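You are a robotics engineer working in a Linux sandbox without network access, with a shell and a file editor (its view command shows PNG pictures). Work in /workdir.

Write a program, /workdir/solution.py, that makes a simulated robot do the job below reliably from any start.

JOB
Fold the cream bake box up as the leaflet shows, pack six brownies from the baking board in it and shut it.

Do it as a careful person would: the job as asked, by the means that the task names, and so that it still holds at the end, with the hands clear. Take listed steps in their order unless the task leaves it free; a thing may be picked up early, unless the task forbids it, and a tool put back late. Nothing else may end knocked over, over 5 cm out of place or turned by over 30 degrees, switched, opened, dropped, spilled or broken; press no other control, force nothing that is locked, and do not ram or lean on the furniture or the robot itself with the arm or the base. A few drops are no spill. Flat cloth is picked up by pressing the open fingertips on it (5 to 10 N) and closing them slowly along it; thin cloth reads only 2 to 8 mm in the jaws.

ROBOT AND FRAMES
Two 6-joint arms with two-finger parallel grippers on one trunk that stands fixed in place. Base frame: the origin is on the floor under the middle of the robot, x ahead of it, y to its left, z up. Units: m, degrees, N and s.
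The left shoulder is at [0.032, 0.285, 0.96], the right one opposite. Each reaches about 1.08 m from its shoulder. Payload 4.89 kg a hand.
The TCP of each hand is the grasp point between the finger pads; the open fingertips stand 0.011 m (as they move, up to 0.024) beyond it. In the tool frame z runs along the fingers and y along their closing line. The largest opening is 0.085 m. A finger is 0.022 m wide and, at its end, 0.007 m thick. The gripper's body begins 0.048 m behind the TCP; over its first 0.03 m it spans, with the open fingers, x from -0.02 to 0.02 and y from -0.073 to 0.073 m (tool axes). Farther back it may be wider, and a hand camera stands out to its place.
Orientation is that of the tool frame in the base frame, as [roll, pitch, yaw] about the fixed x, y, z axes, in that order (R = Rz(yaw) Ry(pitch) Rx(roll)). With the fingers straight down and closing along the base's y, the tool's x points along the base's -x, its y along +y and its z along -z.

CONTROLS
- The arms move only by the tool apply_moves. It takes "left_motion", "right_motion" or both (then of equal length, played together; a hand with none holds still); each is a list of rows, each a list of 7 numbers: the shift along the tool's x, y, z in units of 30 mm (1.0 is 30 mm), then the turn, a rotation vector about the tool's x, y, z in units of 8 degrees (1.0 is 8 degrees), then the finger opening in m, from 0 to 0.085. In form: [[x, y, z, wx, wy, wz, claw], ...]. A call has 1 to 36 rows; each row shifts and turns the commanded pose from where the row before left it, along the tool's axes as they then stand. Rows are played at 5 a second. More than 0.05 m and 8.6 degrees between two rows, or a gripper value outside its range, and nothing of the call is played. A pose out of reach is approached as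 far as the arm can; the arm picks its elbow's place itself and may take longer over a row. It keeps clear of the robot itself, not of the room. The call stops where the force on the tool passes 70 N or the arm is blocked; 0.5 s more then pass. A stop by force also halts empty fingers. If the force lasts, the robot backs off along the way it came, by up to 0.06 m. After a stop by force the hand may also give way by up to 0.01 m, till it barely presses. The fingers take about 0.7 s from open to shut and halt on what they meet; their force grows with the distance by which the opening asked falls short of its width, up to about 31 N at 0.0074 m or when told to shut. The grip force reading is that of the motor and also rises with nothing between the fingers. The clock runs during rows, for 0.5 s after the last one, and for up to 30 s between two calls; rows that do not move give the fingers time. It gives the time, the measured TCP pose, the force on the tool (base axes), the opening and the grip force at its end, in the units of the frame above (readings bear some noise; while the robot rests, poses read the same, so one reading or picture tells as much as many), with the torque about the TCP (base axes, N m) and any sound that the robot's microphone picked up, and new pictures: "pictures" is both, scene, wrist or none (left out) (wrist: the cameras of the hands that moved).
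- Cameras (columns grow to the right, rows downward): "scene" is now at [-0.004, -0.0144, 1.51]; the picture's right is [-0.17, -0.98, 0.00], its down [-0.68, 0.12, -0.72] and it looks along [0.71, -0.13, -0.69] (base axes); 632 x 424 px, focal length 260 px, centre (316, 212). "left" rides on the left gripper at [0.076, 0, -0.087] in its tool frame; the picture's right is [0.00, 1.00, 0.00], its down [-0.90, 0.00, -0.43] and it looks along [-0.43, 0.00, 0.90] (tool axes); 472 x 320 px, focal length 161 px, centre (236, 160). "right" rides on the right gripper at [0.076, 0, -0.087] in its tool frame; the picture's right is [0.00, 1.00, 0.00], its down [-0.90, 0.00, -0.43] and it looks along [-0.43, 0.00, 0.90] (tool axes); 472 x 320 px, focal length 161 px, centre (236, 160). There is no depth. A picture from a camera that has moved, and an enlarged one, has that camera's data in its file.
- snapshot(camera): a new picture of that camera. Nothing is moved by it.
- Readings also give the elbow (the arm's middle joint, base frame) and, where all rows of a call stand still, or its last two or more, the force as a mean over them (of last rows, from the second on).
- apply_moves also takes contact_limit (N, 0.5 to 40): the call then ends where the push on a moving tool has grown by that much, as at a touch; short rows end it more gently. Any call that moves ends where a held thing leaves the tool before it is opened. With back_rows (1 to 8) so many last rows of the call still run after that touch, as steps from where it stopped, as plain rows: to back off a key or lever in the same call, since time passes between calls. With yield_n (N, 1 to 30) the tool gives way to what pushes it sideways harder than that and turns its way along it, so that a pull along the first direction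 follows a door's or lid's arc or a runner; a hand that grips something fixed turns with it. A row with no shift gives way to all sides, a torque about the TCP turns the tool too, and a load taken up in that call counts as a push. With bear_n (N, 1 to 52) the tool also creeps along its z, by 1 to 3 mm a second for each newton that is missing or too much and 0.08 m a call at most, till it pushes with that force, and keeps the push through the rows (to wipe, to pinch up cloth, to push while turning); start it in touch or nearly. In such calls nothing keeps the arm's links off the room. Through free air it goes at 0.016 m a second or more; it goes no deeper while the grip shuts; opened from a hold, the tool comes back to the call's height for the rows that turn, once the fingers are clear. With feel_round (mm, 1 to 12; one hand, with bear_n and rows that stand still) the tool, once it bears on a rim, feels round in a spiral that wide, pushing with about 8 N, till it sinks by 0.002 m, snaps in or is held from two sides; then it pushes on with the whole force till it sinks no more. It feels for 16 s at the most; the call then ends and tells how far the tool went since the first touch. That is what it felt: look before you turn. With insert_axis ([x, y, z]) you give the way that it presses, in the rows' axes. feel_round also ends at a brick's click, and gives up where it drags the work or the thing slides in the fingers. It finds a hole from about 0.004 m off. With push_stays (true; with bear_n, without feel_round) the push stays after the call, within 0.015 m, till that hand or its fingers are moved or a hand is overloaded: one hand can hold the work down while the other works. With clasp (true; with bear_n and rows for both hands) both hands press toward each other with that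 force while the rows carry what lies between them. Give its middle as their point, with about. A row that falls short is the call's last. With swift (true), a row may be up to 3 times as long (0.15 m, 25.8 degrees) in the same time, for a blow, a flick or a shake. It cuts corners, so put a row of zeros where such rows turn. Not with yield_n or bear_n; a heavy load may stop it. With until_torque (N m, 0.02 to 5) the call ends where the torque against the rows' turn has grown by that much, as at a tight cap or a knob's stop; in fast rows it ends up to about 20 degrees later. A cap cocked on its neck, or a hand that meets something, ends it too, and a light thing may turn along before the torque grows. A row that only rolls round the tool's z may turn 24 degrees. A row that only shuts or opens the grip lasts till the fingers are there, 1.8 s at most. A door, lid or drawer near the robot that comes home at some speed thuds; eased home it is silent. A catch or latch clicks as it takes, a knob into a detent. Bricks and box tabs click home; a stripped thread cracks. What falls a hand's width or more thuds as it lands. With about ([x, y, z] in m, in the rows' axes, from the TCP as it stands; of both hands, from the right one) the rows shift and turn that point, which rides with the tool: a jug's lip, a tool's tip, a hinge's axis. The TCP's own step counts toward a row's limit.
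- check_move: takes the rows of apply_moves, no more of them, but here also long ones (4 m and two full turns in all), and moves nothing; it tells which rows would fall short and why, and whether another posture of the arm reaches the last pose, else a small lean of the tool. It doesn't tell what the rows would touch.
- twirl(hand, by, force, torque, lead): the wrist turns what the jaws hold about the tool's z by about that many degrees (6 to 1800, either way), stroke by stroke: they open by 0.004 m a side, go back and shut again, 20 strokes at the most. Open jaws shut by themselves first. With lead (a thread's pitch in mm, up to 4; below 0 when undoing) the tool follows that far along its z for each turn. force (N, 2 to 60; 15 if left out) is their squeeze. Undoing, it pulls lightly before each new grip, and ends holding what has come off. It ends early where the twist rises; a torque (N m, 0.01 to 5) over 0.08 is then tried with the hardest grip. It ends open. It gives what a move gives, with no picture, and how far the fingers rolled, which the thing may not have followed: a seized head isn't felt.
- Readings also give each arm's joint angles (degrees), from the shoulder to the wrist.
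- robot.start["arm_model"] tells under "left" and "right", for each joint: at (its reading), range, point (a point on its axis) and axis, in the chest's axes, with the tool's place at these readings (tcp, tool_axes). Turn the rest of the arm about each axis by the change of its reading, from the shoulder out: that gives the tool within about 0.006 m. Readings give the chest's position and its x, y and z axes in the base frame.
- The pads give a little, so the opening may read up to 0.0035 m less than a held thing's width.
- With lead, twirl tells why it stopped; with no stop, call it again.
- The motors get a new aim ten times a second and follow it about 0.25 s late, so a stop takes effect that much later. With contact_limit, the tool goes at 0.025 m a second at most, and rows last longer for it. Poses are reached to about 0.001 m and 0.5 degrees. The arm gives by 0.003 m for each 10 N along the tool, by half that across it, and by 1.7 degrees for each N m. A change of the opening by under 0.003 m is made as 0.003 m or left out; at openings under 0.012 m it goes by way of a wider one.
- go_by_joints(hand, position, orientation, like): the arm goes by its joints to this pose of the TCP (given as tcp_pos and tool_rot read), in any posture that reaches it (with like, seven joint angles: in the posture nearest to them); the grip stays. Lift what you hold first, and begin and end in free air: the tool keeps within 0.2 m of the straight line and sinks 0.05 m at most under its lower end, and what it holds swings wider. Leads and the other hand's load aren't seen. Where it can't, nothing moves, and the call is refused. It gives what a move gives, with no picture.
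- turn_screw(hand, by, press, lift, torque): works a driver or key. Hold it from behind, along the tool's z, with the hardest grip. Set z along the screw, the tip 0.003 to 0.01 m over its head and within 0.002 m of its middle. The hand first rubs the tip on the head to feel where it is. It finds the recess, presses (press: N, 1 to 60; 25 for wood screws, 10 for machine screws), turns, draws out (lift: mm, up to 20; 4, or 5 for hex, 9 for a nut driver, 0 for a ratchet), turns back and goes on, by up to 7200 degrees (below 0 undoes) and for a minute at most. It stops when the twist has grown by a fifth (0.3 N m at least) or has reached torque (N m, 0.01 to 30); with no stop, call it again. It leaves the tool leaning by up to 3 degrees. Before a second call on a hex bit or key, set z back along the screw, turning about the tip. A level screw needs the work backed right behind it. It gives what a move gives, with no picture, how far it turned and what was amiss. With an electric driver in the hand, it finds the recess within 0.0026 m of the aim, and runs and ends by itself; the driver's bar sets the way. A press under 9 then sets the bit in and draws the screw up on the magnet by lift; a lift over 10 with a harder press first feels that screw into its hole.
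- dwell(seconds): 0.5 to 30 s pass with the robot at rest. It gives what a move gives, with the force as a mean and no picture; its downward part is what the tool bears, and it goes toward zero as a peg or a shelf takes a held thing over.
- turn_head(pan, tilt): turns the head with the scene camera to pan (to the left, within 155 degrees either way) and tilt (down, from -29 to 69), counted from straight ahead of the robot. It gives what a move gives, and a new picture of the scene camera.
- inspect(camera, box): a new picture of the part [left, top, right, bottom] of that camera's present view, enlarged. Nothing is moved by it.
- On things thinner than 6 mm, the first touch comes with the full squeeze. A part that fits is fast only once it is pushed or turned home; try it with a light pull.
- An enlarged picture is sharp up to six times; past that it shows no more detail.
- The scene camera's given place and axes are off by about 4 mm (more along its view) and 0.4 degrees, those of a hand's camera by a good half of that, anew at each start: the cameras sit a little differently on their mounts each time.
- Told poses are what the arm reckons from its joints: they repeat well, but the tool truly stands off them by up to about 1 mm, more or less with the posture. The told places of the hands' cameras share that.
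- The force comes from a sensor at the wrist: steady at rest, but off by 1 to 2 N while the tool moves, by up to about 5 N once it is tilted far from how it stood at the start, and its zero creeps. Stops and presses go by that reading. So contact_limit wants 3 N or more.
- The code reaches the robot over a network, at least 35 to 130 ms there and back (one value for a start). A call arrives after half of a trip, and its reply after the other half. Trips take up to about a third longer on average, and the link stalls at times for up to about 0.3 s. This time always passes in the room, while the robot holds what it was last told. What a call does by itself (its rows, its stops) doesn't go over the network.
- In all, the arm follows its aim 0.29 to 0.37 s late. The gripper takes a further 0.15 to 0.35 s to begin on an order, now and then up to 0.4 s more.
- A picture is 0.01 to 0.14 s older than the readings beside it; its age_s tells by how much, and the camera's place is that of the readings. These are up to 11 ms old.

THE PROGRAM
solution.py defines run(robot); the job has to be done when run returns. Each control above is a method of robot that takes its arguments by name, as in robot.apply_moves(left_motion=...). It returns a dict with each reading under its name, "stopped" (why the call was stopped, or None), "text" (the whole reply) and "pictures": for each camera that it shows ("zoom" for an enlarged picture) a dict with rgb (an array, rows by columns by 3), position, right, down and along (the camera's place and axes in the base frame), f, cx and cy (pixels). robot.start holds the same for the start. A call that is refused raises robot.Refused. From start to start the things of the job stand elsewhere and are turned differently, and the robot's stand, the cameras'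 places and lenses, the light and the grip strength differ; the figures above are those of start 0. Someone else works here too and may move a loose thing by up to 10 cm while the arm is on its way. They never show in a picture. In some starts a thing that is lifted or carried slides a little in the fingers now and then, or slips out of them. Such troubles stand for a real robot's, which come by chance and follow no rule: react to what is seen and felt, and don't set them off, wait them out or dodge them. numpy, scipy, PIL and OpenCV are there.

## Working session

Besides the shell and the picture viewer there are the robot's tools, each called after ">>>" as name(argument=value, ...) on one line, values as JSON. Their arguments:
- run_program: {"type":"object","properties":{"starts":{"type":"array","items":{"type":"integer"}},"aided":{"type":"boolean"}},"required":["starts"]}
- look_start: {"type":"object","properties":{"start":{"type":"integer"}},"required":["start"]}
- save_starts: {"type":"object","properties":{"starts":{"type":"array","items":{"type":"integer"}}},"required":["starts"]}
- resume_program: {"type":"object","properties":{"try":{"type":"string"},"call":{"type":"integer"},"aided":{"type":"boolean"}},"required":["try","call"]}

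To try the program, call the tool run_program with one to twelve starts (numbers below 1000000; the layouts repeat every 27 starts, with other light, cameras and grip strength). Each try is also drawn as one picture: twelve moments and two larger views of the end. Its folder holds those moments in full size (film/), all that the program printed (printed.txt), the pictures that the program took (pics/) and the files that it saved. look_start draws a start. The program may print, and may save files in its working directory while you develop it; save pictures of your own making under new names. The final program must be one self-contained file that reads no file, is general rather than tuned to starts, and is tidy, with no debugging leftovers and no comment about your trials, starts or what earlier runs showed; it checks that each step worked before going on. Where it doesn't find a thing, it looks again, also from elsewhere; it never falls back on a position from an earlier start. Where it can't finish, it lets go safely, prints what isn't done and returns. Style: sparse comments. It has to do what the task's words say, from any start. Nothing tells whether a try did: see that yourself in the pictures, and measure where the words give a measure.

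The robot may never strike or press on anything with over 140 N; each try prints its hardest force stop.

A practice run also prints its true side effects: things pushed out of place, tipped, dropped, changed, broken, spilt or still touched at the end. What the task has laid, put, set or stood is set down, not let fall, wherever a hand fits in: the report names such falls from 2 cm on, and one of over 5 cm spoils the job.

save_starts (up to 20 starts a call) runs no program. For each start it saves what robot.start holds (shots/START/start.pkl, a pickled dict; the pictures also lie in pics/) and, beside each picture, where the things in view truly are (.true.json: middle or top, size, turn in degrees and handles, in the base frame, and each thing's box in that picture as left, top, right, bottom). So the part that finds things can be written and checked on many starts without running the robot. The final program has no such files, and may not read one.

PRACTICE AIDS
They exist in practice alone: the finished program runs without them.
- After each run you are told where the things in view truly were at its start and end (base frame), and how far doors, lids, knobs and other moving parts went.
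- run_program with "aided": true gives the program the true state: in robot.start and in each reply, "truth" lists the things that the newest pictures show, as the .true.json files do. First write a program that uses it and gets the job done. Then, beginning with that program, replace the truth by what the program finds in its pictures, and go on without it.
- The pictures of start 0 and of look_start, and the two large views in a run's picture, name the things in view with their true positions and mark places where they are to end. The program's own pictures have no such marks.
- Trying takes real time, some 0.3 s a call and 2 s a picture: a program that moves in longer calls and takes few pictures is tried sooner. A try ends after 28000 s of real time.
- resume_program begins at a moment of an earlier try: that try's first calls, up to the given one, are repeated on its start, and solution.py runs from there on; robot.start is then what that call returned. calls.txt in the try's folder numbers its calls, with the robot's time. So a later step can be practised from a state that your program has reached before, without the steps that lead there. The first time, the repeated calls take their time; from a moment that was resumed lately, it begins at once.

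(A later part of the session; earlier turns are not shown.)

```bash
cd /workdir; cat src/e_job.py
```

```text
# ---------------------------------------------------------------- ways to make each fold
# Each gives (hand, stroke) pairs, the best first. A hand works on its own side of the box.

def either_way(stroke, toward):
    """The stroke with the hand camera on one side and on the other, the one facing `toward` first."""
    return sorted((stroke, [pose.rolled() for pose in stroke]), key=lambda way: -way[0].R[:, 0] @ toward)


def side_of(box, table, hand):
    """The sign of the box's x on this hand's side."""
    return 1 if SIDE[hand] * box.R[:, 0] @ table.R[:, 1] > 0 else -1


def pin_ways(box, table, hand, at):
    return [(hand, either_way(press_stroke(box, at, (table.R @ turn(UP, swing) @ Y * SIDE[hand]) @ box.R, tilt, 44, 16), UP)[0])
            for tilt, swing in ((25, 0), (35, 0), (35, 25 * SIDE[hand]), (35, -25 * SIDE[hand]))]


def first_side_ways(box, table, along, top):
    stroke = crease_stroke(box, (-86.5, along), -X, 51.5, top, 25)
    return [(hand, way) for hand in HANDS for way in either_way(stroke, -SIDE[hand] * table.R[:, 1])]


def crease_ways(box, table, s, *crease):
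    hand = max(HANDS, key=lambda hand: s * side_of(box, table, hand))
    return [(hand, way) for way in either_way(crease_stroke(box, *crease), -table.R[:, 0])]


def ear_ways(box, table, s, t, angle):
    hand = max(HANDS, key=lambda hand: s * side_of(box, table, hand))
    return [(hand, way) for way in either_way(ear_stroke(box, s, t, angle), -table.R[:, 0])]


def lift_ways(box, table, hinge, out, *lift):
    return [(hand, way) for hand in (RIGHT, LEFT)
            for way in either_way(lift_stroke(box, hinge, out, side_of(box, table, hand) * X, *lift), -table.R[:, 0])]


def twist_ways(box, table, front):
    return [(hand, way) for hand in (RIGHT, LEFT) for lean in (20, 0)
            for way in either_way(twist_stroke(box, front, -lean * side_of(box, table, hand)), -box.R[:, 0])]


def roll_ways(box, table):
    return [(hand, way) for hand in (RIGHT, LEFT) for lean in (15, 0)
            for way in either_way(roll_stroke(box, -lean * side_of(box, table, hand)), -box.R[:, 0])]


# ---------------------------------------------------------------- the job

DEPTH = 378
TRAY_PIN, LID_PIN, LIFT_PIN = (0, 27), (0, 208), (0, -5)
SIDES = [('side', s) for s in (-1, 1)]
WINGS = [('wing', s) for s in (-1, 1)]
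EARS = [('ear', s, t) for s in (-1, 1) for t in (1, -1)]
SLOTS = [(x, y) for y in (-48, 2, 52) for x in (32.5, -32.5)]


def gap_to(points, state, size):
    return np.linalg.norm(np.maximum(np.abs(frame_of(state).local(points)[..., :2]) - vec(*size) / 2, 0), axis=-1).min()


def apart(a, b):
    """How far the box's far corners lie apart in two states."""
    return np.hypot(a['x'] - b['x'], a['y'] - b['y']) + 2.5 * abs(wrap(a['yaw'] - b['yaw']))


class Job:
    def __init__(self, robot):
        self.robot = robot
        self.hands = Hands(robot)
        self.eyes = Eyes(robot, self.hands)
        self.box = {'x': 820.0, 'y': 120.0, 'z': TABLE, 'yaw': 0.0, **{hinge: 0.0 for hinge in CARD.hinges}}
        self.loose = set()
        self.table = self.board = None
        self.brownies = []

    @property
    def frame(self):
        return frame_of(self.box)

    # ---- moving

    def raised(self, pose):
        return Pose(pose.p + UP * max(0, max(CARD.points(self.box)[:, 2].max() + 55, TABLE + 110) - pose.p[2]), pose.R, pose.gap)

    def park(self, *hands):
        hands = hands or [hand for hand in HANDS if hand not in self.hands.pressing]
        aim = self.hands.aim
        self.hands.go({hand: [self.raised(aim[hand]), REST[hand].opened(aim[hand].gap)] for hand in hands})

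    def route(self, hand, stroke):
        """A way through free air to the start of a stroke that the arm can then follow, or None."""
        aim, entry = self.hands.aim[hand], stroke[0]
        for detour in ([], [REST[hand].opened(entry.gap)]):
            route = [self.raised(aim), self.raised(aim).opened(entry.gap), *detour, self.raised(entry), entry]
            if self.hands.can(hand, route + stroke[1:]):
                return route

    def reach(self, ways):
        """Go to the start of the first way that can be followed; returns its hand and the rest of its stroke."""
        for hand, stroke in ways:
            route = self.route(hand, stroke)
            if route:
                self.hands.go({hand: route})
                return hand, stroke[1:]
        raise Trouble('the place is out of reach')

    def approach(self, ways):
        """Like reach, and anew if the box has been moved meanwhile."""
        for _ in range(4):
            hand, stroke = self.reach(ways())
            if self.box_in_place():
                return hand, stroke
            self.park()
            self.look()
        raise Trouble('the box does not stay in place')

    def let_go(self):
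        hands = self.hands
        hands.pressing, hands.laden = {}, None
        for hand in HANDS:
            aim = hands.aim[hand]
            if aim.p[2] < self.raised(aim).p[2]:
                loosened = aim.opened(max(aim.gap, 20) if hands.pose(hand).gap > aim.gap + 1.5 else aim.gap)
                hands.go({hand: slow(12, [loosened, loosened + aim.R[:, 2] * -45])})
        self.park()

    def unpin(self):
        hands, self.hands.pressing = list(self.hands.pressing), {}
        for hand in hands:
            self.hands.go({hand: slow(15, [self.hands.aim[hand] + 30 * UP])})
        self.park()

    def pin(self, hand, at):
        """Hold the card down with one hand."""
        if hand in self.hands.pressing and np.linalg.norm(self.frame.local(self.pinned_at)[:2] - at) < 8:
            return
        self.unpin()
        _, (near, pressed) = self.approach(lambda: pin_ways(self.frame, self.table, hand, at))
        self.hands.go({hand: [near]}, guarded=True)
        free = self.hands.force(hand)[2]
        self.hands.go({hand: [pressed]})
        self.hands.pressing, self.pinned_at = {hand: pressed}, self.frame.world((*at, 0))
        if self.hands.force(hand)[2] - free < 15 or not self.box_in_place():
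            raise Trouble('the card is not held down')

    def workable(self, box, ways, at):
        """The first hand that can make one of these strokes while the other holds the card down."""
        could = self.hands.could
        return next((hand for hand, stroke in ways
                     if could(hand, stroke) and any(could(*way) for way in pin_ways(box, self.table, OTHER[hand], at))), None)

    def fold(self, ways, at, expected, unknown):
        """Make one stroke on the pinned card, then measure the hinges that it has moved."""
        worker = self.workable(self.frame, ways(self.frame), at)
        if not worker:
            raise Trouble('the fold is out of reach')
        self.pin(OTHER[worker], at)
        _, stroke = self.reach([way for way in ways(self.frame) if way[0] == worker])
        self.box.update(expected)
        self.loose.update(expected)
        self.hands.go({worker: stroke})
        self.park()
        self.look(unknown)

    def repeat(self, what, done, step, unknown=None, tries=4):
        """Do a step till it has worked."""
        for attempt in range(tries):
            if done():
                return
            try:
                step(attempt)
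            except Trouble as trouble:
                print(f'{what}: {trouble}; trying again')
                self.let_go()
                self.look(unknown)
        if not done():
            raise Trouble(f'{what} did not work')

    # ---- looking

    def view(self, hand, point, roll, distance):
        """A picture from the hand's camera over a point, or None if it cannot get there."""
        toward = unit((self.hands.arms[hand].points[0] - point) * (1, 1, 0))
        turns = [turn(np.cross(UP, toward), lean) @ turn(UP, roll) @ DOWN for lean in (0, 12, 24, 36)]
        sight = HAND_CAMERA + vec(-0.1, 0, 1) * distance
        try:
            self.reach([(hand, [Pose(point - R @ sight, R, 0)]) for R in turns])
        except Trouble:
            return None
        return self.eyes.snap(hand)

    def box_pictures(self):
        """Ever wider and other views of the box, each with the distance within which to search it."""
        corners = np.vstack(CARD.polygons(self.box))
        yield [self.eyes.zoom(corners, 30)], 0
        self.park()
        yield [self.eyes.zoom(corners, 140)], 130
        wide = self.eyes.snap('scene')
        yield [wide], 320
        for hand in HANDS:
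            picture = hand not in self.hands.pressing and self.view(hand, self.frame.origin, 0, 340)
            if picture:
                self.park()
                yield [picture, wide], 150

    def look(self, unknown=None):
        """Find the box, and the angles of the hinges in unknown."""
        for pictures, reach in self.box_pictures():
            guess = self.box
            if reach:
                guess = search(CARD, guess, pictures[0], pictures[0].cream, reach, 180 if reach > 200 else 40, max(10, reach / 15))
                guess, _ = fit(CARD, card_look, guess, pictures, {'x': 30, 'y': 30, 'yaw': 10}, (20, 12, 6))
                pictures = [self.eyes.zoom(np.vstack(CARD.polygons(guess)), 30), *pictures[:-1]]
            state, self.support = locate_card(guess, pictures, self.loose, unknown or {})
            if share_found(self.support) > 0.6:
                self.box = state
                return
        raise Trouble('the box is not to be seen')

    def box_in_place(self):
        picture = self.eyes.zoom(np.vstack(CARD.polygons(self.box)), 30)
        state, support = locate_card(self.box, [picture], self.loose, {})
        return share_found(support) > 0.5 and apart(state, self.box) < 5

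    def calibrate(self):
        """Correct all three cameras together on the flat blank."""
        mounts = [(self.eyes.mounts['scene'], vec(4, 4, 8, 0.4, 0.4, 0.4))]
        mounts += [(self.eyes.mounts[hand], vec(2.3, 2.3, 5, 0.25, 0.25, 0.25)) for hand in HANDS]
        for _ in range(3):
            before, pictures = self.box, []
            for hand, along in ((LEFT, 250), (RIGHT, -130)):
                pictures += [self.view(hand, self.frame.world((0, along, 0)), *view) for view in ((-65, 300), (0, 170), (65, 300))]
                self.park()
            self.look()
            if apart(before, self.box) < 3:
                pictures = [self.eyes.zoom(np.vstack(CARD.polygons(self.box)), 30), *filter(None, pictures)]
                state, support = fit(CARD, card_look, self.box, pictures, {'x': 30, 'y': 30, 'yaw': 10},
                                     (20, 14, 10, 6, 4, 2.5, 2.5), mounts)
                if share_found(support) > 0.7:
                    self.box = state
                    return
                for mount, _ in mounts:
                    mount[:] = 0
        raise Trouble('the cameras do not agree about the blank')

    def floor_at(self, point):
        if np.abs(self.frame.local(point)[:2]).max() < 86:
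            return TABLE + 3
        return TABLE + 10 * (gap_to(point, self.board, (150, 250)) == 0)

    def find_goods(self):
        """Find the board and the brownies that are not in the box."""
        self.park()
        wide = self.eyes.snap('scene')
        guesses = [self.board] if self.board else []
        guesses += [at_frame(self.box, self.table.child(200, along, 0)) for along in (-300, 300)]
        for guess in guesses:
            board, share = find_board(wide, guess, 260)
            if share > 0.45:
                picture = self.eyes.zoom(np.vstack(BOARD.polygons(board)), 110)
                self.board, share = find_board(picture, board, 24)
                self.brownies = [state for state in find_brownies(picture, self.table, self.floor_at) if state['z'] != TABLE + 3]
                if share > 0.35:
                    return
        raise Trouble('the baking board is not to be seen')

    def survey(self):
        self.hands.go({hand: [REST[hand]] for hand in HANDS})
        self.hands.rest_joints = {hand: self.hands.joints(hand) for hand in HANDS}
        pan, tilt = self.robot.start['head pan, tilt']
        for extra in (30, -30, None):
            wide = self.eyes.snap('scene')
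            self.box = search(CARD, self.box, wide, wide.cream, 320, 180, 20)
            self.box, _ = fit(CARD, card_look, self.box, [wide], {'x': 30, 'y': 30, 'yaw': 10}, (20, 12, 6))
            try:
                self.look()
                break
            except Trouble:
                if extra is None:
                    raise
                self.robot.turn_head(pan=pan + extra, tilt=tilt)
        self.calibrate()
        rough, _ = find_table_edge(self.eyes.snap('scene'), Frame(self.box['x'] - 130, self.box['y'], TABLE, 0), 190, 60, 5)
        edge, clear = find_table_edge(self.eyes.zoom(rough.world([(0, -300, 0), (0, 300, 0)]), 40), rough, 10, 2, 1)
        if clear < 0.04:
            raise Trouble("the table's edge is not to be seen")
        self.table = edge.child(0, edge.local((600, 40, TABLE))[1], 0)
        self.find_goods()

    # ---- moving the box

    def clearance(self, points):
        return min([gap_to(points, self.board, (150, 250))] + [gap_to(points, state, (43, 52)) for state in self.brownies])

    def station(self, depth, yaw, folds=()):
        """A place along the table's edge that leaves room for the hands and lets them make these folds."""
        outline = self.frame.local(CARD.points(self.box))
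        ears = vec(*[(x, y, 0) for x in (-225, -180, 180, 225) for y in range(70, 190, 10)])
        places = [place for place in (self.table.child(depth, along, yaw) for along in range(-100, 500, 20))
                  if self.clearance(place.world(outline)) > 25
                  and (yaw > -45 or all(gap_to(place.world(ears), state, (43, 52)) > 0 for state in self.brownies))
                  and self.table.local(place.origin)[1] > self.table.local(frame_of(self.board).origin)[1]]
        best = -1, None
        for place in sorted(places, key=lambda place: abs(self.table.local(place.origin)[1]))[:16]:
            count = sum(bool(fold(place)) for fold in folds)
            if count > best[0]:
                best = count, place
            if count == len(folds):
                break
        if not best[1]:
            raise Trouble('there is no room for the box')
        return best[1]

    def way_to(self, goal):
        """The frames through which the box slides to goal, clear of the things on the table."""
        start, table = self.frame, self.table
        outline = start.local(CARD.points(self.box))[::3]
        a, b, swing = table.local(start.origin), table.local(goal.origin), wrap(goal.yaw - start.yaw)
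        deepest = max(DEPTH, table.local(start.world(outline))[:, 0].max())
        room = min(12, self.clearance(start.world(outline)))
        frames = []
        for t in span(0, 1, 1 / max(abs(swing) / 6, np.linalg.norm(b - a) / 20, 1)):
            (depth, along, _), yaw = a + (b - a) * t, start.yaw + swing * t - table.yaw
            depth -= max(0, table.local(table.child(depth, along, yaw).world(outline))[:, 0].max() - deepest)
            places = [table.child(depth, along + extra, yaw) for extra in range(0, 200, 4)]
            frames.append(next((place for place in places if self.clearance(place.world(outline)) >= room), places[0]))
        return frames

    def drag(self, goal):
        """Slide the flat blank under two fingertips."""
        def ways():
            frames = self.way_to(Frame(*goal.origin, self.box['yaw']))
            for tilt in (0, 15, 30):
                for hand in HANDS:
                    hover, near, pressed = press_stroke(self.frame, (10, 30), -self.table.R[:, 0] @ self.frame.R, tilt, 70, 5)
                    slide = slow(12, [pressed + 1.05 * (frame.origin - self.frame.origin) for frame in frames])
                    yield from ((hand, way) for way in either_way([hover, near, pressed, *slide], -X))

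        hand, (near, *slide) = self.approach(ways)
        self.hands.go({hand: [near]}, guarded=True)
        self.hands.go({hand: slide})
        self.box = at_frame(self.box, Frame(*goal.origin, self.box['yaw']))
        self.park()
        self.look()

    def carry(self, goal):
        """Pinch a side wall and slide the box to goal."""
        def ways():
            frames = [self.frame, *self.way_to(goal)]
            for lean in (0, 20, -20):
                for hand in HANDS:
                    for s in (s for s in (-1, 1) if self.box['side', s] > 60):
                        def grip(frame, gap, height=23):
                            return wall_grip(frame, s, 15, self.box['side', s], lean, gap, height)
                        stroke = [grip(frames[0], 36, 85), grip(frames[0], 36), *slow(25, [grip(frame, 0) for frame in frames]),
                                  grip(goal, 0), grip(goal, 30), grip(goal, 30, 85)]
                        yield from ((hand, way) for way in either_way(stroke, -X))

        hand, (down, pinch, *slide, release, up) = self.approach(ways)
        self.hands.go({hand: [down]}, guarded=True)
        self.hands.go({hand: [pinch] * 2})
        if not 1 < self.hands.pose(hand).gap < 6:
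            raise Trouble('the wall is not between the fingers')
        self.hands.laden = hand
        self.hands.go({hand: slide})
        self.hands.laden = None
        self.box = at_frame(self.box, goal)
        self.hands.go({hand: [release, release, up]})
        self.park()
        self.look()

    def move_box(self, depth, yaw, folds=()):
        self.unpin()
        self.find_goods()
        goal = self.station(depth, yaw, folds)
        self.repeat('moving the box', lambda: apart(self.box, at_frame(self.box, goal)) < 12, lambda _: self.carry(goal))

    # ---- folding

    def can_fold(self, ways, at):
        return lambda box: self.workable(box, ways(box), at)

    def fold_side(self, s, ways, at):
        side, ears = ('side', s), [ear for ear in EARS if ear[1] == s]
        unknown = {side: (0, 120), **{ear: (-60, 10) for ear in ears}}
        self.repeat('folding a side', lambda: self.box[side] > 76,
                    lambda attempt: self.fold(ways(168 + 5 * attempt), at, {side: 85, **dict.fromkeys(ears, -28)}, unknown), unknown)

    def fold_first_side(self):
        def goal():
            along = 1.3 * wrap(self.box['yaw'] - self.table.yaw)
            depth, now, _ = self.table.local(self.frame.origin)
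            depth -= self.table.local(self.frame.world((-120, along, 0)))[0] + 34
            outline = self.frame.local(CARD.points(self.box))
            places = [self.table.child(depth, now + extra, self.box['yaw'] - self.table.yaw) for extra in sorted(range(-200, 201, 20), key=abs)]
            return along, next((place for place in places if self.clearance(place.world(outline)) > 12
                                and self.workable(place, first_side_ways(place, self.table, along, 168), (30, along / 2))), self.frame)

        def overhangs():
            shift = self.table.local(self.frame.origin) - self.table.local(goal()[1].origin)
            return -14 < shift[0] < 10 and abs(shift[1]) < 10

        self.repeat('pulling the blank to the edge', overhangs, lambda _: self.drag(goal()[1]))
        along = goal()[0]
        self.fold_side(-1, lambda top: lambda box: first_side_ways(box, self.table, along, top), (30, along / 2))

    def second_side_ways(self, top):
        return lambda box: crease_ways(box, self.table, 1, (86.5, -50), X, 51.5, top, 25)

    def ear_ways(self, ear):
        return lambda box: ear_ways(box, self.table, *ear[1:], self.box['side', ear[1]] or 88)

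    def front_ways(self, box):
        return lift_ways(box, self.table, (0, -91.5), -Y, 86.5, 30, 88, 0, 40)

    def fold_sides(self):
        self.fold_first_side()
        folds = [self.second_side_ways(168), *map(self.ear_ways, EARS), self.front_ways,
                 lambda box: twist_ways(box, self.table, 44), lambda box: roll_ways(box, self.table)]
        self.move_box(15, -90, [self.can_fold(ways, TRAY_PIN) for ways in folds])
        self.fold_side(1, self.second_side_ways, TRAY_PIN)

    def fold_ears(self):
        for ear in EARS:
            unknown = {ear: (-50, 130)}
            self.repeat('folding an ear', lambda: self.box[ear] > 78,
                        lambda _: self.fold(self.ear_ways(ear), TRAY_PIN, {ear: 92}, unknown), unknown)

    def fold_front(self):
        box, unknown = lambda hinge: self.box[hinge], {'front': (0, 100), 'top': (0, 110), 'inner': (0, 110)}

        def step(_):
            if box('front') < 25:
                self.fold(self.front_ways, TRAY_PIN, {'front': 42}, {'front': (0, 80)})
            if box('top') + box('inner') < 35:
                self.fold(lambda frame: twist_ways(frame, self.table, box('front')), TRAY_PIN, {'front': 38, 'top': 49},
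                          {'front': (10, 70), 'top': (0, 90)})
            rolled = {'front': 90, 'top': 80, 'inner': 100, **dict.fromkeys(SIDES + EARS, 90)}
            self.fold(lambda frame: roll_ways(frame, self.table), TRAY_PIN, rolled, unknown)

        self.repeat('rolling the front wall', lambda: box('front') > 80 and box('top') + box('inner') > 150, step, unknown)

    def seat_front(self):
        def ways():
            return [(hand, way) for tilt in (0, 15) for hand in (RIGHT, LEFT) for way in
                    either_way(seat_stroke(self.frame, -X, tilt), -self.table.R[:, 1])]

        def step(_):
            hand, (near, *press) = self.approach(ways)
            self.hands.go({hand: [near]}, guarded=True)
            self.hands.go({hand: press})
            self.box.update(front=90, top=90, inner=90)
            self.loose -= {'front', 'top', 'inner'}
            self.park()
            self.look()

        self.move_box(150, 0)
        self.repeat('locking the front wall', lambda: self.hands.clicks >= 2 and self.box['top'] == 90, step)

    def fold_lid_flaps(self):
        def flap_ways(top):
            return lambda box: lift_ways(box, self.table, (0, 315.3), Y, 70, 27, top, 15, 70)

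        def wing_ways(s, top):
            return lambda box: crease_ways(box, self.table, s, (s * 82.1, 277), s * X, 42.4, top, 1)

        folds = [self.can_fold(ways, LID_PIN) for ways in (flap_ways(165), wing_ways(-1, 95), wing_ways(1, 95))]
        self.move_box(245, 90, [*folds, self.can_fold(self.lid_ways, LIFT_PIN)])
        unknown = {'flap': (0, 120)}
        self.repeat("folding the lid's flap", lambda: self.box['flap'] > 84,
                    lambda attempt: self.fold(flap_ways(165 + 6 * attempt), LID_PIN, {'flap': 92}, unknown), unknown)
        # The wings keep most of their spring: it is their rub on the side walls that holds the lid shut.
        for wing in WINGS:
            unknown = {wing: (0, 90)}
            self.repeat('folding a wing', lambda: self.box[wing] > 33,
                        lambda _: self.fold(wing_ways(wing[1], 95), LID_PIN, {wing: 46}, unknown), unknown)

    def lid_ways(self, box):
        return lift_ways(box, self.table, (0, 91.5), Y, 82, 195, 80, 15, 22)

    def raise_lid(self):
        unknown = {'back': (0, 60), 'lid': (-10, 20)}
        self.repeat('raising the lid', lambda: self.box['back'] > 15,
                    lambda _: self.fold(self.lid_ways, LIFT_PIN, {'back': 28, 'lid': 0}, unknown), unknown)
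```

```bash
cd /workdir; cat src/b_vision.py src/f_pack.py
```

```text
# ---------------------------------------------------------------- shapes

class Shape:
    """Convex faces on hinged parts. A state gives x, y, z, yaw and the hinges' angles."""

    def __init__(self, hinges, faces, spacing):
        self.hinges = hinges
        self.parts = ['base', *hinges]
        self.faces = [(self.parts.index(part), np.array(corners, float), np.array(normal, float))
                      for part, corners, normal, _ in faces]
        self.inward = []
        marks = []
        for face, ((part, corners, normal), (*_, folds)) in enumerate(zip(self.faces, faces)):
            sides = np.roll(corners, -1, 0) - corners
            outs = unit(np.cross(sides, normal))
            outs *= np.sign((corners[0] - corners.mean(0)) @ outs[0])
            self.inward.append(-outs)
            for k, (corner, side, out) in enumerate(zip(corners, sides, outs)):
                count = max(1, int(np.linalg.norm(side) / spacing))
                marks += [(part, face, k not in folds, *(corner + side * (i + 0.5) / count), *unit(side), *out, *normal)
                          for i in range(count)]
        marks = np.array(marks)
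        self.part, self.face, self.cut = marks[:, 0].astype(int), marks[:, 1].astype(int), marks[:, 2] > 0
        self.mark, self.along, self.out, self.normal = np.split(marks[:, 3:], 4, 1)

    def place(self, state):
        turns, shifts = [turn(UP, state['yaw'])], [vec(state['x'], state['y'], state['z'])]
        for name, (parent, point, axis) in self.hinges.items():
            k = self.parts.index(parent)
            turns.append(turns[k] @ turn(axis, state[name]))
            shifts.append(shifts[k] + (turns[k] - turns[-1]) @ point)
        return np.array(turns), np.array(shifts)

    def points(self, state, chosen=slice(None)):
        turns, shifts = self.place(state)
        part = self.part[chosen]
        return np.einsum('nij,nj->ni', turns[part], self.mark[chosen]) + shifts[part]

    def polygons(self, state):
        turns, shifts = self.place(state)
        return [corners @ turns[part].T + shifts[part] for part, corners, _ in self.faces]

    def first_hit(self, state, eye, targets):
        """The share of the way from the eye to each target at which a face is met."""
        turns, shifts = self.place(state)
        first = np.full(len(targets), np.inf)
        for (part, corners, normal), inward in zip(self.faces, self.inward):
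            start, rays = (eye - shifts[part]) @ turns[part], (targets - eye) @ turns[part]
            share = ((corners[0] - start) @ normal) / (rays @ normal + 1e-9)
            inside = ((start + rays * share[:, None]) @ inward.T > (corners * inward).sum(1) - 0.3).all(1)
            first = np.where(inside & (share > 0), np.minimum(first, share), first)
        return first

    def riding_on(self, hinge):
        """The parts that this hinge moves."""
        parts = [hinge]
        for name, (parent, _, _) in self.hinges.items():
            parts += [name] if parent in parts else []
        return parts

    def edges(self, state, picture, parts=None):
        """The edge points that should show in a picture, their pixels, outward directions and mm per pixel."""
        among = np.flatnonzero(np.isin(self.part, [self.parts.index(part) for part in parts or self.parts]))
        turns = self.place(state)[0][self.part[among]]
        along, out, normal = (np.einsum('nij,nj->ni', turns, v[among]) for v in (self.along, self.out, self.normal))
        points, eye = self.points(state, among), picture.eye
        distance = np.linalg.norm(eye - points, axis=1)
        sight = (eye - points) / distance[:, None]
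        across = unit(np.cross(along, sight))
        across *= np.sign((across * out).sum(1))[:, None]
        hidden = self.first_hit(state, eye, points - across) < 1 - 6 / distance
        beyond = self.first_hit(state, eye, points + across * 4.5)
        dark_rim = self.cut[among] & (-(across * normal).sum(1) > 0.35) & (beyond > 1 - 3 / distance)
        pixels = picture.project(points)
        shown = ((normal * sight).sum(1) > 0.15) & ~hidden & (np.isinf(beyond) | dark_rim) & picture.holds(pixels)
        chosen = np.flatnonzero(shown & (sample(picture.grey, pixels) < 0.5))
        tangent = unit(picture.project(points + along) - pixels)[chosen]
        outward = tangent[:, ::-1] * (1, -1)
        outward *= np.sign((outward * (picture.project(points + across) - pixels)[chosen]).sum(1))[:, None]
        return among[chosen], pixels[chosen], outward, distance[chosen] / picture.f


def rectangle(x0, x1, y0, y1):
    return [(x0, y0), (x1, y0), (x1, y1), (x0, y1)]


def card_shape():
    """The blank: origin under the middle of the base, y toward the lid."""
    hinges, faces = {}, []

    def panel(name, outline, folds, parent=None, at=None, out=None):
        if parent:
            hinges[name] = parent, vec(*at, 1.5), np.cross(out, UP)
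        for z, normal in ((3, UP), (0, -UP)):
            faces.append((name, [(x, y, z) for x, y in outline], normal, folds))

    panel('base', rectangle(-86.5, 86.5, -91.5, 91.5), (0, 1, 2, 3))
    panel('front', rectangle(-86.5, 86.5, -142.5, -91.5), (0, 2), 'base', (0, -91.5), -Y)
    panel('top', rectangle(-82.5, 82.5, -149.5, -142.5), (0, 2), 'front', (0, -142.5), -Y)
    panel('inner', rectangle(-82.5, 82.5, -198, -149.5), (0, 2), 'top', (0, -149.5), -Y)
    panel('back', rectangle(-86.5, 86.5, 91.5, 142.7), (0, 2), 'base', (0, 91.5), Y)
    panel('lid', rectangle(-82, 82, 142.7, 315.3), (0, 1, 2, 3), 'back', (0, 142.7), Y)
    panel('flap', [(-77, 315.3), (77, 315.3), (66, 358), (-66, 358)], (0,), 'lid', (0, 315.3), Y)
    wing = [(82, 309), (82, 148.5), (90, 151), (98.5, 156.5), (106.5, 164), (114.5, 176), (125, 196), (125, 292.5)]
    for s in (-1, 1):
        panel('inner', rectangle(s * 29, s * 65, -201.5, -197), (1, 2, 3))
        panel(('side', s), rectangle(s * 86.5, s * 138, -88, 88), (0, 2, 3), 'base', (s * 86.5, 0), s * X)
        panel(('wing', s), [(s * x, y) for x, y in wing], (0,), 'lid', (s * 82.1, 0), s * X)
        for t, end in ((-1, 148.5), (1, 146.5)):
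            ear = [(89, 88), (136, 88), (136, end - 20), (126, end), (89, end)]
            panel(('ear', s, t), [(s * x, t * y) for x, y in ear], (0,), ('side', s), (0, t * 88.1), t * Y)
    return Shape(hinges, faces, 7)


def block_shape(length, width, height, spacing):
    low, high = ([(x, y, z) for x, y in rectangle(-length / 2, length / 2, -width / 2, width / 2)] for z in (0, height))
    faces = [('base', high, UP, range(4))]
    for k, normal in enumerate((-Y, X, Y, -X)):
        faces.append(('base', [low[k], low[(k + 1) % 4], high[(k + 1) % 4], high[k]], normal, range(4)))
    return Shape({}, faces, spacing)


CARD = card_shape()
BROWNIE = block_shape(42.5, 51.5, 22, 4)
BOARD = block_shape(150, 250, 10, 8)
TABLE = 740.0
RIM = 10.0
TABLE_GRID = np.array([(x, y, TABLE) for x in range(690, 1060, 10) for y in range(-500, 500, 10)])


def frame_of(state):
    return Frame(state['x'], state['y'], state['z'], state['yaw'])


def at_frame(state, frame):
    return {**state, 'x': frame.origin[0], 'y': frame.origin[1], 'yaw': frame.yaw}


# ---------------------------------------------------------------- pictures

def sample(image, pixels):
    grid = np.asarray(pixels, np.float32).reshape(-1, 2)
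    padded = np.resize(grid, (len(grid) // 1000 + 1, 1000, 2))
    values = cv2.remap(image, padded, None, cv2.INTER_LINEAR, borderMode=cv2.BORDER_REPLICATE)
    return values.reshape(-1)[:len(grid)].reshape(np.shape(pixels)[:-1])


class Picture:
    """A picture with its camera. The mount is that camera's correction: a shift and a turn in its own axes."""

    def __init__(self, data, mount, solids):
        self.mount = mount
        self.origin = vec(*data['position']) * 1000
        self.axes = np.column_stack([data['right'], data['down'], data['along']])
        self.f, self.centre = data['f'], vec(data['cx'], data['cy']) - 0.5
        rgb = cv2.GaussianBlur(data['rgb'].astype(np.float32), (0, 0), 0.7)
        self.size = vec(rgb.shape[1], rgb.shape[0])
        red, green, blue = cv2.split(rgb + 4)
        seen = self.project(TABLE_GRID)
        r, g, b = (sample(channel, seen) for channel in (red, green, blue))
        top = self.holds(seen) & (g < 0.76 * r) & (b > 0.75 * g) & (r > 50)
        if top.sum() > 20:
            r, g, b = r[top], g[top], b[top]
            level, tint = float(np.percentile(r, 65)), (0.63 / float(np.median(g / r)), 0.58 / float(np.median(b / r)))
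        else:
            level, tint = 160.0, (1.0, 1.0)
        self.red, self.green, self.blue = red, green, blue = red / level, green * tint[0] / level, blue * tint[1] / level
        self.pale = (green + blue) / 2 - 0.605 * red
        grey = blue > red * np.interp(red, (0.3, 0.6, 0.95, 1.1), (0.72, 0.9, 0.95, 1.1))
        self.grey = cv2.morphologyEx(grey.astype(np.float32), cv2.MORPH_OPEN, np.ones((4, 4)))
        for solid in solids:
            if ((solid - self.origin) @ self.axes[:, 2]).min() > 3:
                cv2.fillConvexPoly(self.grey, cv2.convexHull(self.project(solid).astype(np.int32)), 1)
        self.cream = ((self.pale > 0.16 * red) & (red > 0.4)).astype(np.float32) * (1 - self.grey)
        self.wood = np.clip((green - blue) / red, 0, 1)

    def brown(self):
        pitch = (self.origin[2] - TABLE) / max(-self.axes[2, 2], 0.5) / self.f
        wide, speck = (np.ones((max(2, int(size / pitch)),) * 2) for size in (130, 6))
        dark = 1 - cv2.morphologyEx(self.red, cv2.MORPH_OPEN, speck) / cv2.morphologyEx(self.red, cv2.MORPH_CLOSE, wide)
        hue = (self.green > 0.675 * self.red) & (self.pale < 0.19 * self.red)
        return np.clip((dark - 0.2) / 0.2, 0, 1) * hue * (1 - self.grey)

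    @property
    def eye(self):
        return self.origin + self.axes @ self.mount[:3]

    def project(self, points):
        local = (points - self.eye) @ (self.axes @ Rotation.from_rotvec(self.mount[3:], degrees=True).as_matrix())
        return local[..., :2] / np.maximum(local[..., 2:], 1) * self.f + self.centre

    def holds(self, pixels):
        return ((pixels > 3) & (pixels < self.size - 4)).all(-1)

    def read(self, image, points):
        pixels = self.project(points)
        return sample(image, pixels) * self.holds(pixels)


def card_look(picture):
    """The image that falls at the card's edges, by how much at least, and where the card may be."""
    return picture.pale, 0.035, picture.cream


def brownie_look(picture):
    return -np.log(picture.red + 0.1), 0.08, picture.brown


def board_look(picture):
    return picture.green - 0.63 * picture.red, 0.04, (picture.wood > 0.11).astype(np.float32)


def find_edges(picture, look, pixels, outward, pitch, reach):
    """How far out each edge really lies, in pixels, and whether it was found."""
    feature, least, inside = look(picture)
    limit = np.maximum(reach / pitch, 1.5)
    steps = np.arange(-2 * int(limit.max() + 2), 2 * int(limit.max() + 2) + 1) / 2
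    lines = pixels[:, None] + outward[:, None] * steps[:, None]
    sideways = (outward[:, ::-1] * (1, -1) * np.maximum(1.3 / pitch, 1)[:, None])[:, None]
    profile = sum(sample(feature, lines + k * sideways) for k in (-1, 0, 1)) / 3
    fall = profile[:, :-4] - profile[:, 4:]
    steps, lines = steps[2:-2], lines[:, 2:-2]
    peak = (fall >= np.roll(fall, 1, 1)) & (fall > np.roll(fall, -1, 1)) & (fall > least)
    peak &= np.abs(steps) <= limit[:, None]
    peak &= sample(inside, lines - 2.5 * outward[:, None]) > 0.5
    peak &= sample(picture.grey, lines + 2.5 * outward[:, None]) < 0.5
    merit = peak * np.sqrt(np.maximum(fall, 0)) * (1.3 - (steps / limit[:, None]) ** 2)
    best = np.clip(merit.argmax(1), 1, len(steps) - 2)
    a, b, c = (fall[np.arange(len(best)), best + k] for k in (-1, 0, 1))
    return steps[best] + np.clip((a - c) / (4 * np.minimum(a - 2 * b + c, -1e-6)), -0.5, 0.5), peak.any(1)


def fit(shape, look, state, pictures, slack, reaches=(10, 6, 4, 2.5, 2.5), mounts=()):
    """Fit a shape to the edges in the pictures.

    slack tells how far each free value may be off; mounts lists (mount, slack) for cameras to correct too.
    Returns the state and, for each part, how many edge points should show and how many of them were found.
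    """
    names = list(slack)
    prior = np.concatenate([[state[name] for name in names], *(np.zeros(6) for _ in mounts)])
    loose = np.concatenate([list(slack.values()), *(s for _, s in mounts)])
    values = np.concatenate([prior[:len(names)], *(m for m, _ in mounts)])

    def use(values):
        for k, (mount, _) in enumerate(mounts):
            mount[:] = values[len(names) + 6 * k:][:6]
        return {**state, **dict(zip(names, values))}

    def misses(values):
        now = use(values)
        return np.concatenate([((picture.project(shape.points(now, chosen)) - pixels) * scale).sum(1)
                               for picture, chosen, pixels, scale in matches])

    support = {part: np.zeros(2) for part in shape.parts}
    for reach in reaches:
        now, matches, expected = use(values), [], []
        for picture in pictures:
            chosen, pixels, outward, pitch = shape.edges(now, picture)
            if len(chosen):
                offset, found = find_edges(picture, look, pixels, outward, pitch, reach)
                scale = outward * (pitch / np.hypot(1, 0.5 * pitch) * np.where(shape.cut[chosen], 1, 0.7))[:, None]
                if found.any():
                    matches.append((picture, chosen[found], (pixels + outward * offset[:, None])[found], scale[found]))
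                expected += list(chosen)
        if not matches:
            return now, support
        slope = np.column_stack([misses(values + 0.01 * e) for e in np.eye(len(values))])
        miss = misses(values)
        slope = (slope - miss[:, None]) / 0.01
        change = np.zeros(len(values))
        for width in reach * vec(1, 0.6, 0.4, 0.3, 0.25, 0.25):
            weight = 0.4 / (1 + ((miss + slope @ change) / width) ** 2) ** 1.5
            change = np.linalg.solve(slope.T * weight @ slope + np.diag(loose ** -2.0),
                                     (prior - values) / loose ** 2 - slope.T * weight @ miss)
        values = values + change
    good = np.concatenate([chosen for _, chosen, _, _ in matches])[np.abs(misses(values)) < 1.5]
    for k, part in enumerate(shape.parts):
        support[part] = vec((shape.part[expected] == k).sum(), (shape.part[good] == k).sum())
    return use(values), support


def scan_hinge(state, pictures, hinge, low, high):
    """The angle of one hinge of the card that the edges in the pictures bear out best."""
    parts = CARD.riding_on(hinge)
    moved = np.linalg.norm(CARD.points({**state, hinge: state[hinge] + 1}) - CARD.points(state), axis=1).max()

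    def merit(angle):
        total = -abs(angle - state[hinge]) / 30
        for picture in pictures:
            chosen, pixels, outward, pitch = CARD.edges({**state, hinge: angle}, picture, parts)
            if len(chosen):
                offset, found = find_edges(picture, card_look, pixels, outward, pitch, 3)
                total += (found * (1 - (offset * pitch / 4.5) ** 2) - 0.4).sum()
        return total

    return max([state[hinge], low, *span(low, high, 3.5 / moved)], key=merit)


def search(shape, state, picture, image, reach, swing, step):
    """The shift and turn of the shape that best puts its outline round the bright part of the image."""
    chosen, pixels, outward, pitch = shape.edges(state, picture)
    if not len(chosen):
        return state
    every = slice(None, None, max(1, len(chosen) // 90))
    chosen, pitch = chosen[every], np.median(pitch)
    frame = frame_of(state)
    points, along = frame.local(shape.points(state, chosen)), outward[every]
    image = cv2.GaussianBlur(image, (0, 0), max(0.5, 0.35 * step / pitch))
    offsets = np.arange(-reach, reach + 0.1, step)
    shifts = np.array([(x, y, 0) for x in offsets for y in offsets])
    radius = np.linalg.norm(points[:, :2], axis=1).max()
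    best = -np.inf, frame
    for yaw in span(-swing, swing, np.degrees(1.2 * step / radius)):
        turned = frame.child(0, 0, yaw)
        edge = picture.project(turned.world(points) + shifts[:, None])
        out = along @ turn(UP, yaw)[:2, :2] * max(1.5, 0.7 * step / pitch)
        scores = ((sample(image, edge - out) - sample(image, edge + out)) * picture.holds(edge)).mean(1)
        if scores.max() > best[0]:
            best = scores.max(), Frame(*(frame.origin + shifts[scores.argmax()]), turned.yaw)
    return at_frame(state, best[1])


def share_found(support, parts=None):
    expected, found = sum(count for part, count in support.items() if parts is None or part in parts)
    return found / max(expected, 8)


def locate_card(guess, pictures, loose, unknown):
    """Fit the card. Loose hinges may have moved a little; unknown ones lie anywhere in their given ranges."""
    slack = {'x': 12, 'y': 12, 'yaw': 5, **{hinge: 3 for hinge in (*loose, *unknown)}}
    state, support = fit(CARD, card_look, guess, pictures, slack)
    if unknown:
        for hinge, (low, high) in unknown.items():
            state[hinge] = scan_hinge(state, pictures, hinge, low, high)
        state, support = fit(CARD, card_look, state, pictures, slack, (4, 2.5, 2.5))
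    return state, support


def find_table_edge(picture, guess, reach, swing, step):
    """The table's near edge as a frame whose x points into the table, and how well its wooden rim shows."""
    lengths = np.arange(-400, 401, 10.0)
    depths = np.arange(-reach, reach + 0.1, step)
    grid = np.stack(np.meshgrid(depths + RIM, lengths, [0.0], indexing='ij'), -1)[:, :, 0]
    width = max(2.5, 1.5 * step)
    best = 0, guess
    for yaw in span(-swing, swing, step / 6):
        frame = guess.child(0, 0, yaw)
        points = frame.world(grid)
        rim, top = (picture.read(picture.wood, points + k * width * frame.R[:, 0]) for k in (-1, 1))
        valid = (rim > 0) & (top > 0) & (top < 0.2)
        scores = (np.clip(rim - top, 0, 0.3) * valid).sum(1) / max(valid.sum(1).max(), 20)
        if scores.max() > best[0]:
            best = scores.max(), frame.child(depths[scores.argmax()], 0, 0)
    return best[1], best[0]


def fit_brownie(guess, pictures, reach):
    """The brownie near the guess, or None."""
    rough = search(BROWNIE, guess, pictures[0], pictures[0].brown, reach, 90, 3)
    fits = [fit(BROWNIE, brownie_look, {**rough, 'yaw': rough['yaw'] + extra}, pictures,
                {'x': 10, 'y': 10, 'yaw': 20}, (7, 5, 3, 2.5)) for extra in (0, 90)]
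    state, support = max(fits, key=lambda result: share_found(result[1]))
    top = frame_of(state).world([(x, y, 23) for x in range(-18, 19, 4) for y in range(-22, 23, 4)])
    brown = pictures[0].read(pictures[0].brown, top).mean()
    return {**state, 'support': share_found(support)} if brown > 0.45 and share_found(support) > 0.3 else None


def find_brownies(picture, table, floor_at):
    """All brownies in the picture; floor_at gives the height of what lies under a point."""
    grid = table.world(np.stack(np.meshgrid(np.arange(0, 560, 3.0), np.arange(-900, 600, 3.0), [20.0]), -1)[:, :, 0])
    brown = cv2.GaussianBlur(picture.read(picture.brown, grid).astype(np.float32), (0, 0), 4.5)
    found = []
    for _ in range(20):
        spot = np.unravel_index(brown.argmax(), brown.shape)
        if brown[spot] < 0.4:
            break
        x, y, _ = grid[spot]
        state = fit_brownie({'x': x, 'y': y, 'z': floor_at(grid[spot]), 'yaw': 0.0}, [picture], 15)
        found += [state] if state else []
        brown[np.linalg.norm(grid - grid[spot], axis=-1) < 30] = 0
    apart = []
    for state in sorted(found, key=lambda state: -state['support']):
        if all(np.hypot(state['x'] - other['x'], state['y'] - other['y']) > 41 for other in apart):
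            apart.append(state)
    return apart


def find_board(picture, guess, reach):
    wood = np.clip((picture.wood - 0.08) / 0.08, 0, 1) * (1 - picture.cream)
    rough = search(BOARD, guess, picture, np.maximum(wood, picture.brown).astype(np.float32), reach, 90, 12)
    state, support = fit(BOARD, board_look, rough, [picture], {'x': 20, 'y': 20, 'yaw': 10}, (14, 10, 6, 4))
    return state, share_found(support)


    # ---- packing

    def slot(self, k):
        x, y = SLOTS[k]
        return Frame(*self.frame.world((x, y, 3)), self.box['yaw'] - 90)

    def packing_ways(self, brownie, slot):
        """Ways to take a brownie to a slot: hover, down, squeeze, over the wall, down, release, up."""
        for across, extra in ((52, 0), (43, 90)):
            for lean in (12, 0, 20, -12, 28):
                for hand in (RIGHT, LEFT):
                    for spin in (0, 180):
                        end = slot.child(0, 0, spin)
                        for flip in (0, 180):
                            yaw = end.yaw + wrap(brownie['yaw'] + extra - end.yaw, 180) + flip
                            start, held = Frame(*frame_of(brownie).origin, yaw), across - 4.5
                            take = [brownie_grip(start, lean, across + 16, height) for height in (58, 9)]
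                            lifted, over = brownie_grip(start, lean, held, 42), brownie_grip(end, lean, held, 70)
                            inward = (end.origin - start.origin) * (1, 1, 0)
                            outside = over + unit(inward) * -min(np.linalg.norm(inward), abs(self.frame.local(end.origin)[0] - 135 * np.sign(self.frame.local(start.origin)[0])) + 15)
                            yield hand, [*take, brownie_grip(start, lean, held, 9), *slow(15, [lifted]), outside + (lifted.p[2] - over.p[2]) * UP,
                                         outside, over, *slow(10, [brownie_grip(end, lean, held, 9.5)]),
                                         brownie_grip(end, lean, across + 4, 9.5), *slow(20, [brownie_grip(end, lean, across + 4, 75)])]

    def pack_one(self, brownie, k):
        hands = self.hands
        for _ in range(3):
            hand, _ = self.reach(self.packing_ways(brownie, self.slot(k)))
            seen = fit_brownie(brownie, [self.eyes.snap(hand)], 15)
            if not seen:
                raise Trouble('the brownie is not where it was')
            shift, brownie = np.hypot(seen['x'] - brownie['x'], seen['y'] - brownie['y']), seen
            if shift < 6:
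                break
        hand, stroke = next((hand, stroke) for other, stroke in self.packing_ways(brownie, self.slot(k))
                            if other == hand and hands.can(hand, stroke))
        hover, down, squeeze, lifted, low, outside, over, lowered, release, up = stroke
        hands.go({hand: [hover]})
        hands.go({hand: [down]}, guarded=True)
        hands.go({hand: [squeeze] * 2})
        hands.laden = hand
        hands.go({hand: [lifted, low, outside, over]})
        hands.go({hand: [lowered] * 2})
        hands.laden = None
        hands.go({hand: [release, release, up]})

    def pack(self):
        def can_pack(box):
            return True
        self.move_box(125, 90, [can_pack])
        for k in range(6):
            brownie = max(self.brownies, key=lambda state: state['x'])
            self.brownies.remove(brownie)
            self.pack_one(brownie, k)
        self.park()
        self.look()

    # ---- shutting

    def tuck_wings(self, _):
        """Both hands press the wings in and draw the lid over by them, till they are inside the side walls."""
        back, lid = self.box['back'], self.box['lid']
        swing = [(angle, lid + (angle - back) / 8) for angle in span(back, 88, 6)]
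        swing += [(88, angle) for angle in span(swing[-1][1], 66, 6)]
        strokes = {}
        for hand in HANDS:
            def touch(*angles, away=0):
                return wing_touch(self.frame, s, *angles, away)
            s = side_of(self.frame, self.table, hand)
            wing = self.box['wing', s]
            stroke = [touch(back, lid, wing, away=28), *slow(8, [touch(back, lid, angle) for angle in np.linspace(wing - 10, 95, 8)]),
                      *slow(15, [touch(*angles, 95) for angles in swing]),
                      *slow(10, [touch(88, 66, 95, away=away) + away / 2 * UP for away in (3, 6, 12, 40)])]
            _, strokes[hand] = self.reach([(hand, way) for way in either_way(stroke, -self.table.R[:, 0])])
        if not self.box_in_place():
            raise Trouble('the box has been moved')
        self.hands.go({hand: stroke[:8] for hand, stroke in strokes.items()})
        self.box.update({'back': 89, 'lid': 62, **dict.fromkeys(WINGS, 88)})
        self.hands.go({hand: stroke[8:] for hand, stroke in strokes.items()})
        self.park()
        self.look({'lid': (20, 80)})

    def press_lid(self, _):
        """One hand pushes the lid down while the other steers its flap in behind the front wall."""
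        box, lid = self.frame, min(self.box['lid'], 70)

        def pusher_ways():
            for hand in (RIGHT, LEFT):
                s = side_of(box, self.table, hand)
                stroke = [lid_touch(box, s, lid, 30), *slow(8, [lid_touch(box, s, angle) for angle in (lid - 4, 70, 73, 76, 79, 83, 87, 91, 94)])]
                yield from ((hand, way) for way in either_way(stroke, -self.table.R[:, 0]))

        pusher, (touch, first, *lower) = self.approach(pusher_ways)
        self.hands.go({pusher: [touch, first]})
        self.hands.pressing = {pusher: first}
        guide, s = OTHER[pusher], side_of(box, self.table, OTHER[pusher])
        aside, flap = box.R @ vec(s * 80, 0, 25), self.box['flap']
        stroke = [flap_touch(box, s, 70, flap, 15) + aside, flap_touch(box, s, 70, flap, 15),
                  *slow(8, [flap_touch(box, s, 70, flap, 3), *(flap_touch(box, s, angle, 106) for angle in (70, 73, 76, 79))]),
                  *slow(12, [flap_touch(box, s, 79, 106, 15), flap_touch(box, s, 79, 106, 15) + aside])]
        _, steer = self.reach([(guide, way) for way in either_way(stroke, -self.table.R[:, 0])])
        self.hands.go({guide: steer[:3]})
        self.hands.go({guide: steer[3:6], pusher: lower[:3]})
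        self.hands.pressing = {pusher: lower[2]}
        self.hands.go({guide: steer[6:]})
        self.hands.pressing = {}
        self.box.update(back=90, lid=91)
        self.hands.go({pusher: [*lower[3:], *lower[-1:] * 25, lower[-1] + 30 * UP]})
        self.park()
        self.look({'lid': (40, 95)})

    def shut(self):
        unknown = {'back': (10, 95), 'lid': (-10, 95)}
        self.repeat('tucking the wings in', lambda: self.box['back'] > 80 and self.box['lid'] > 45, self.tuck_wings, unknown)
        self.repeat('shutting the lid', lambda: self.box['back'] + self.box['lid'] > 176, self.press_lid, unknown)


def run(robot):
    job = Job(robot)
    steps = [('find the blank and the brownies', job.survey), ('fold the sides up', job.fold_sides),
             ('fold the ears in', job.fold_ears), ('roll the front wall', job.fold_front),
             ('lock the front wall', job.seat_front), ("fold the lid's flap and wings", job.fold_lid_flaps),
             ('raise the lid', job.raise_lid), ('pack the brownies', job.pack), ('shut the box', job.shut)]
    for k, (name, step) in enumerate(steps):
        try:
            step()
        except (Trouble, robot.Refused) as trouble:
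            print(f'Stopped: {trouble}. Not done: {", ".join(name for name, _ in steps[k:])}.')
            job.let_go()
            return
    print('The box is folded, packed with six brownies and shut.')
```

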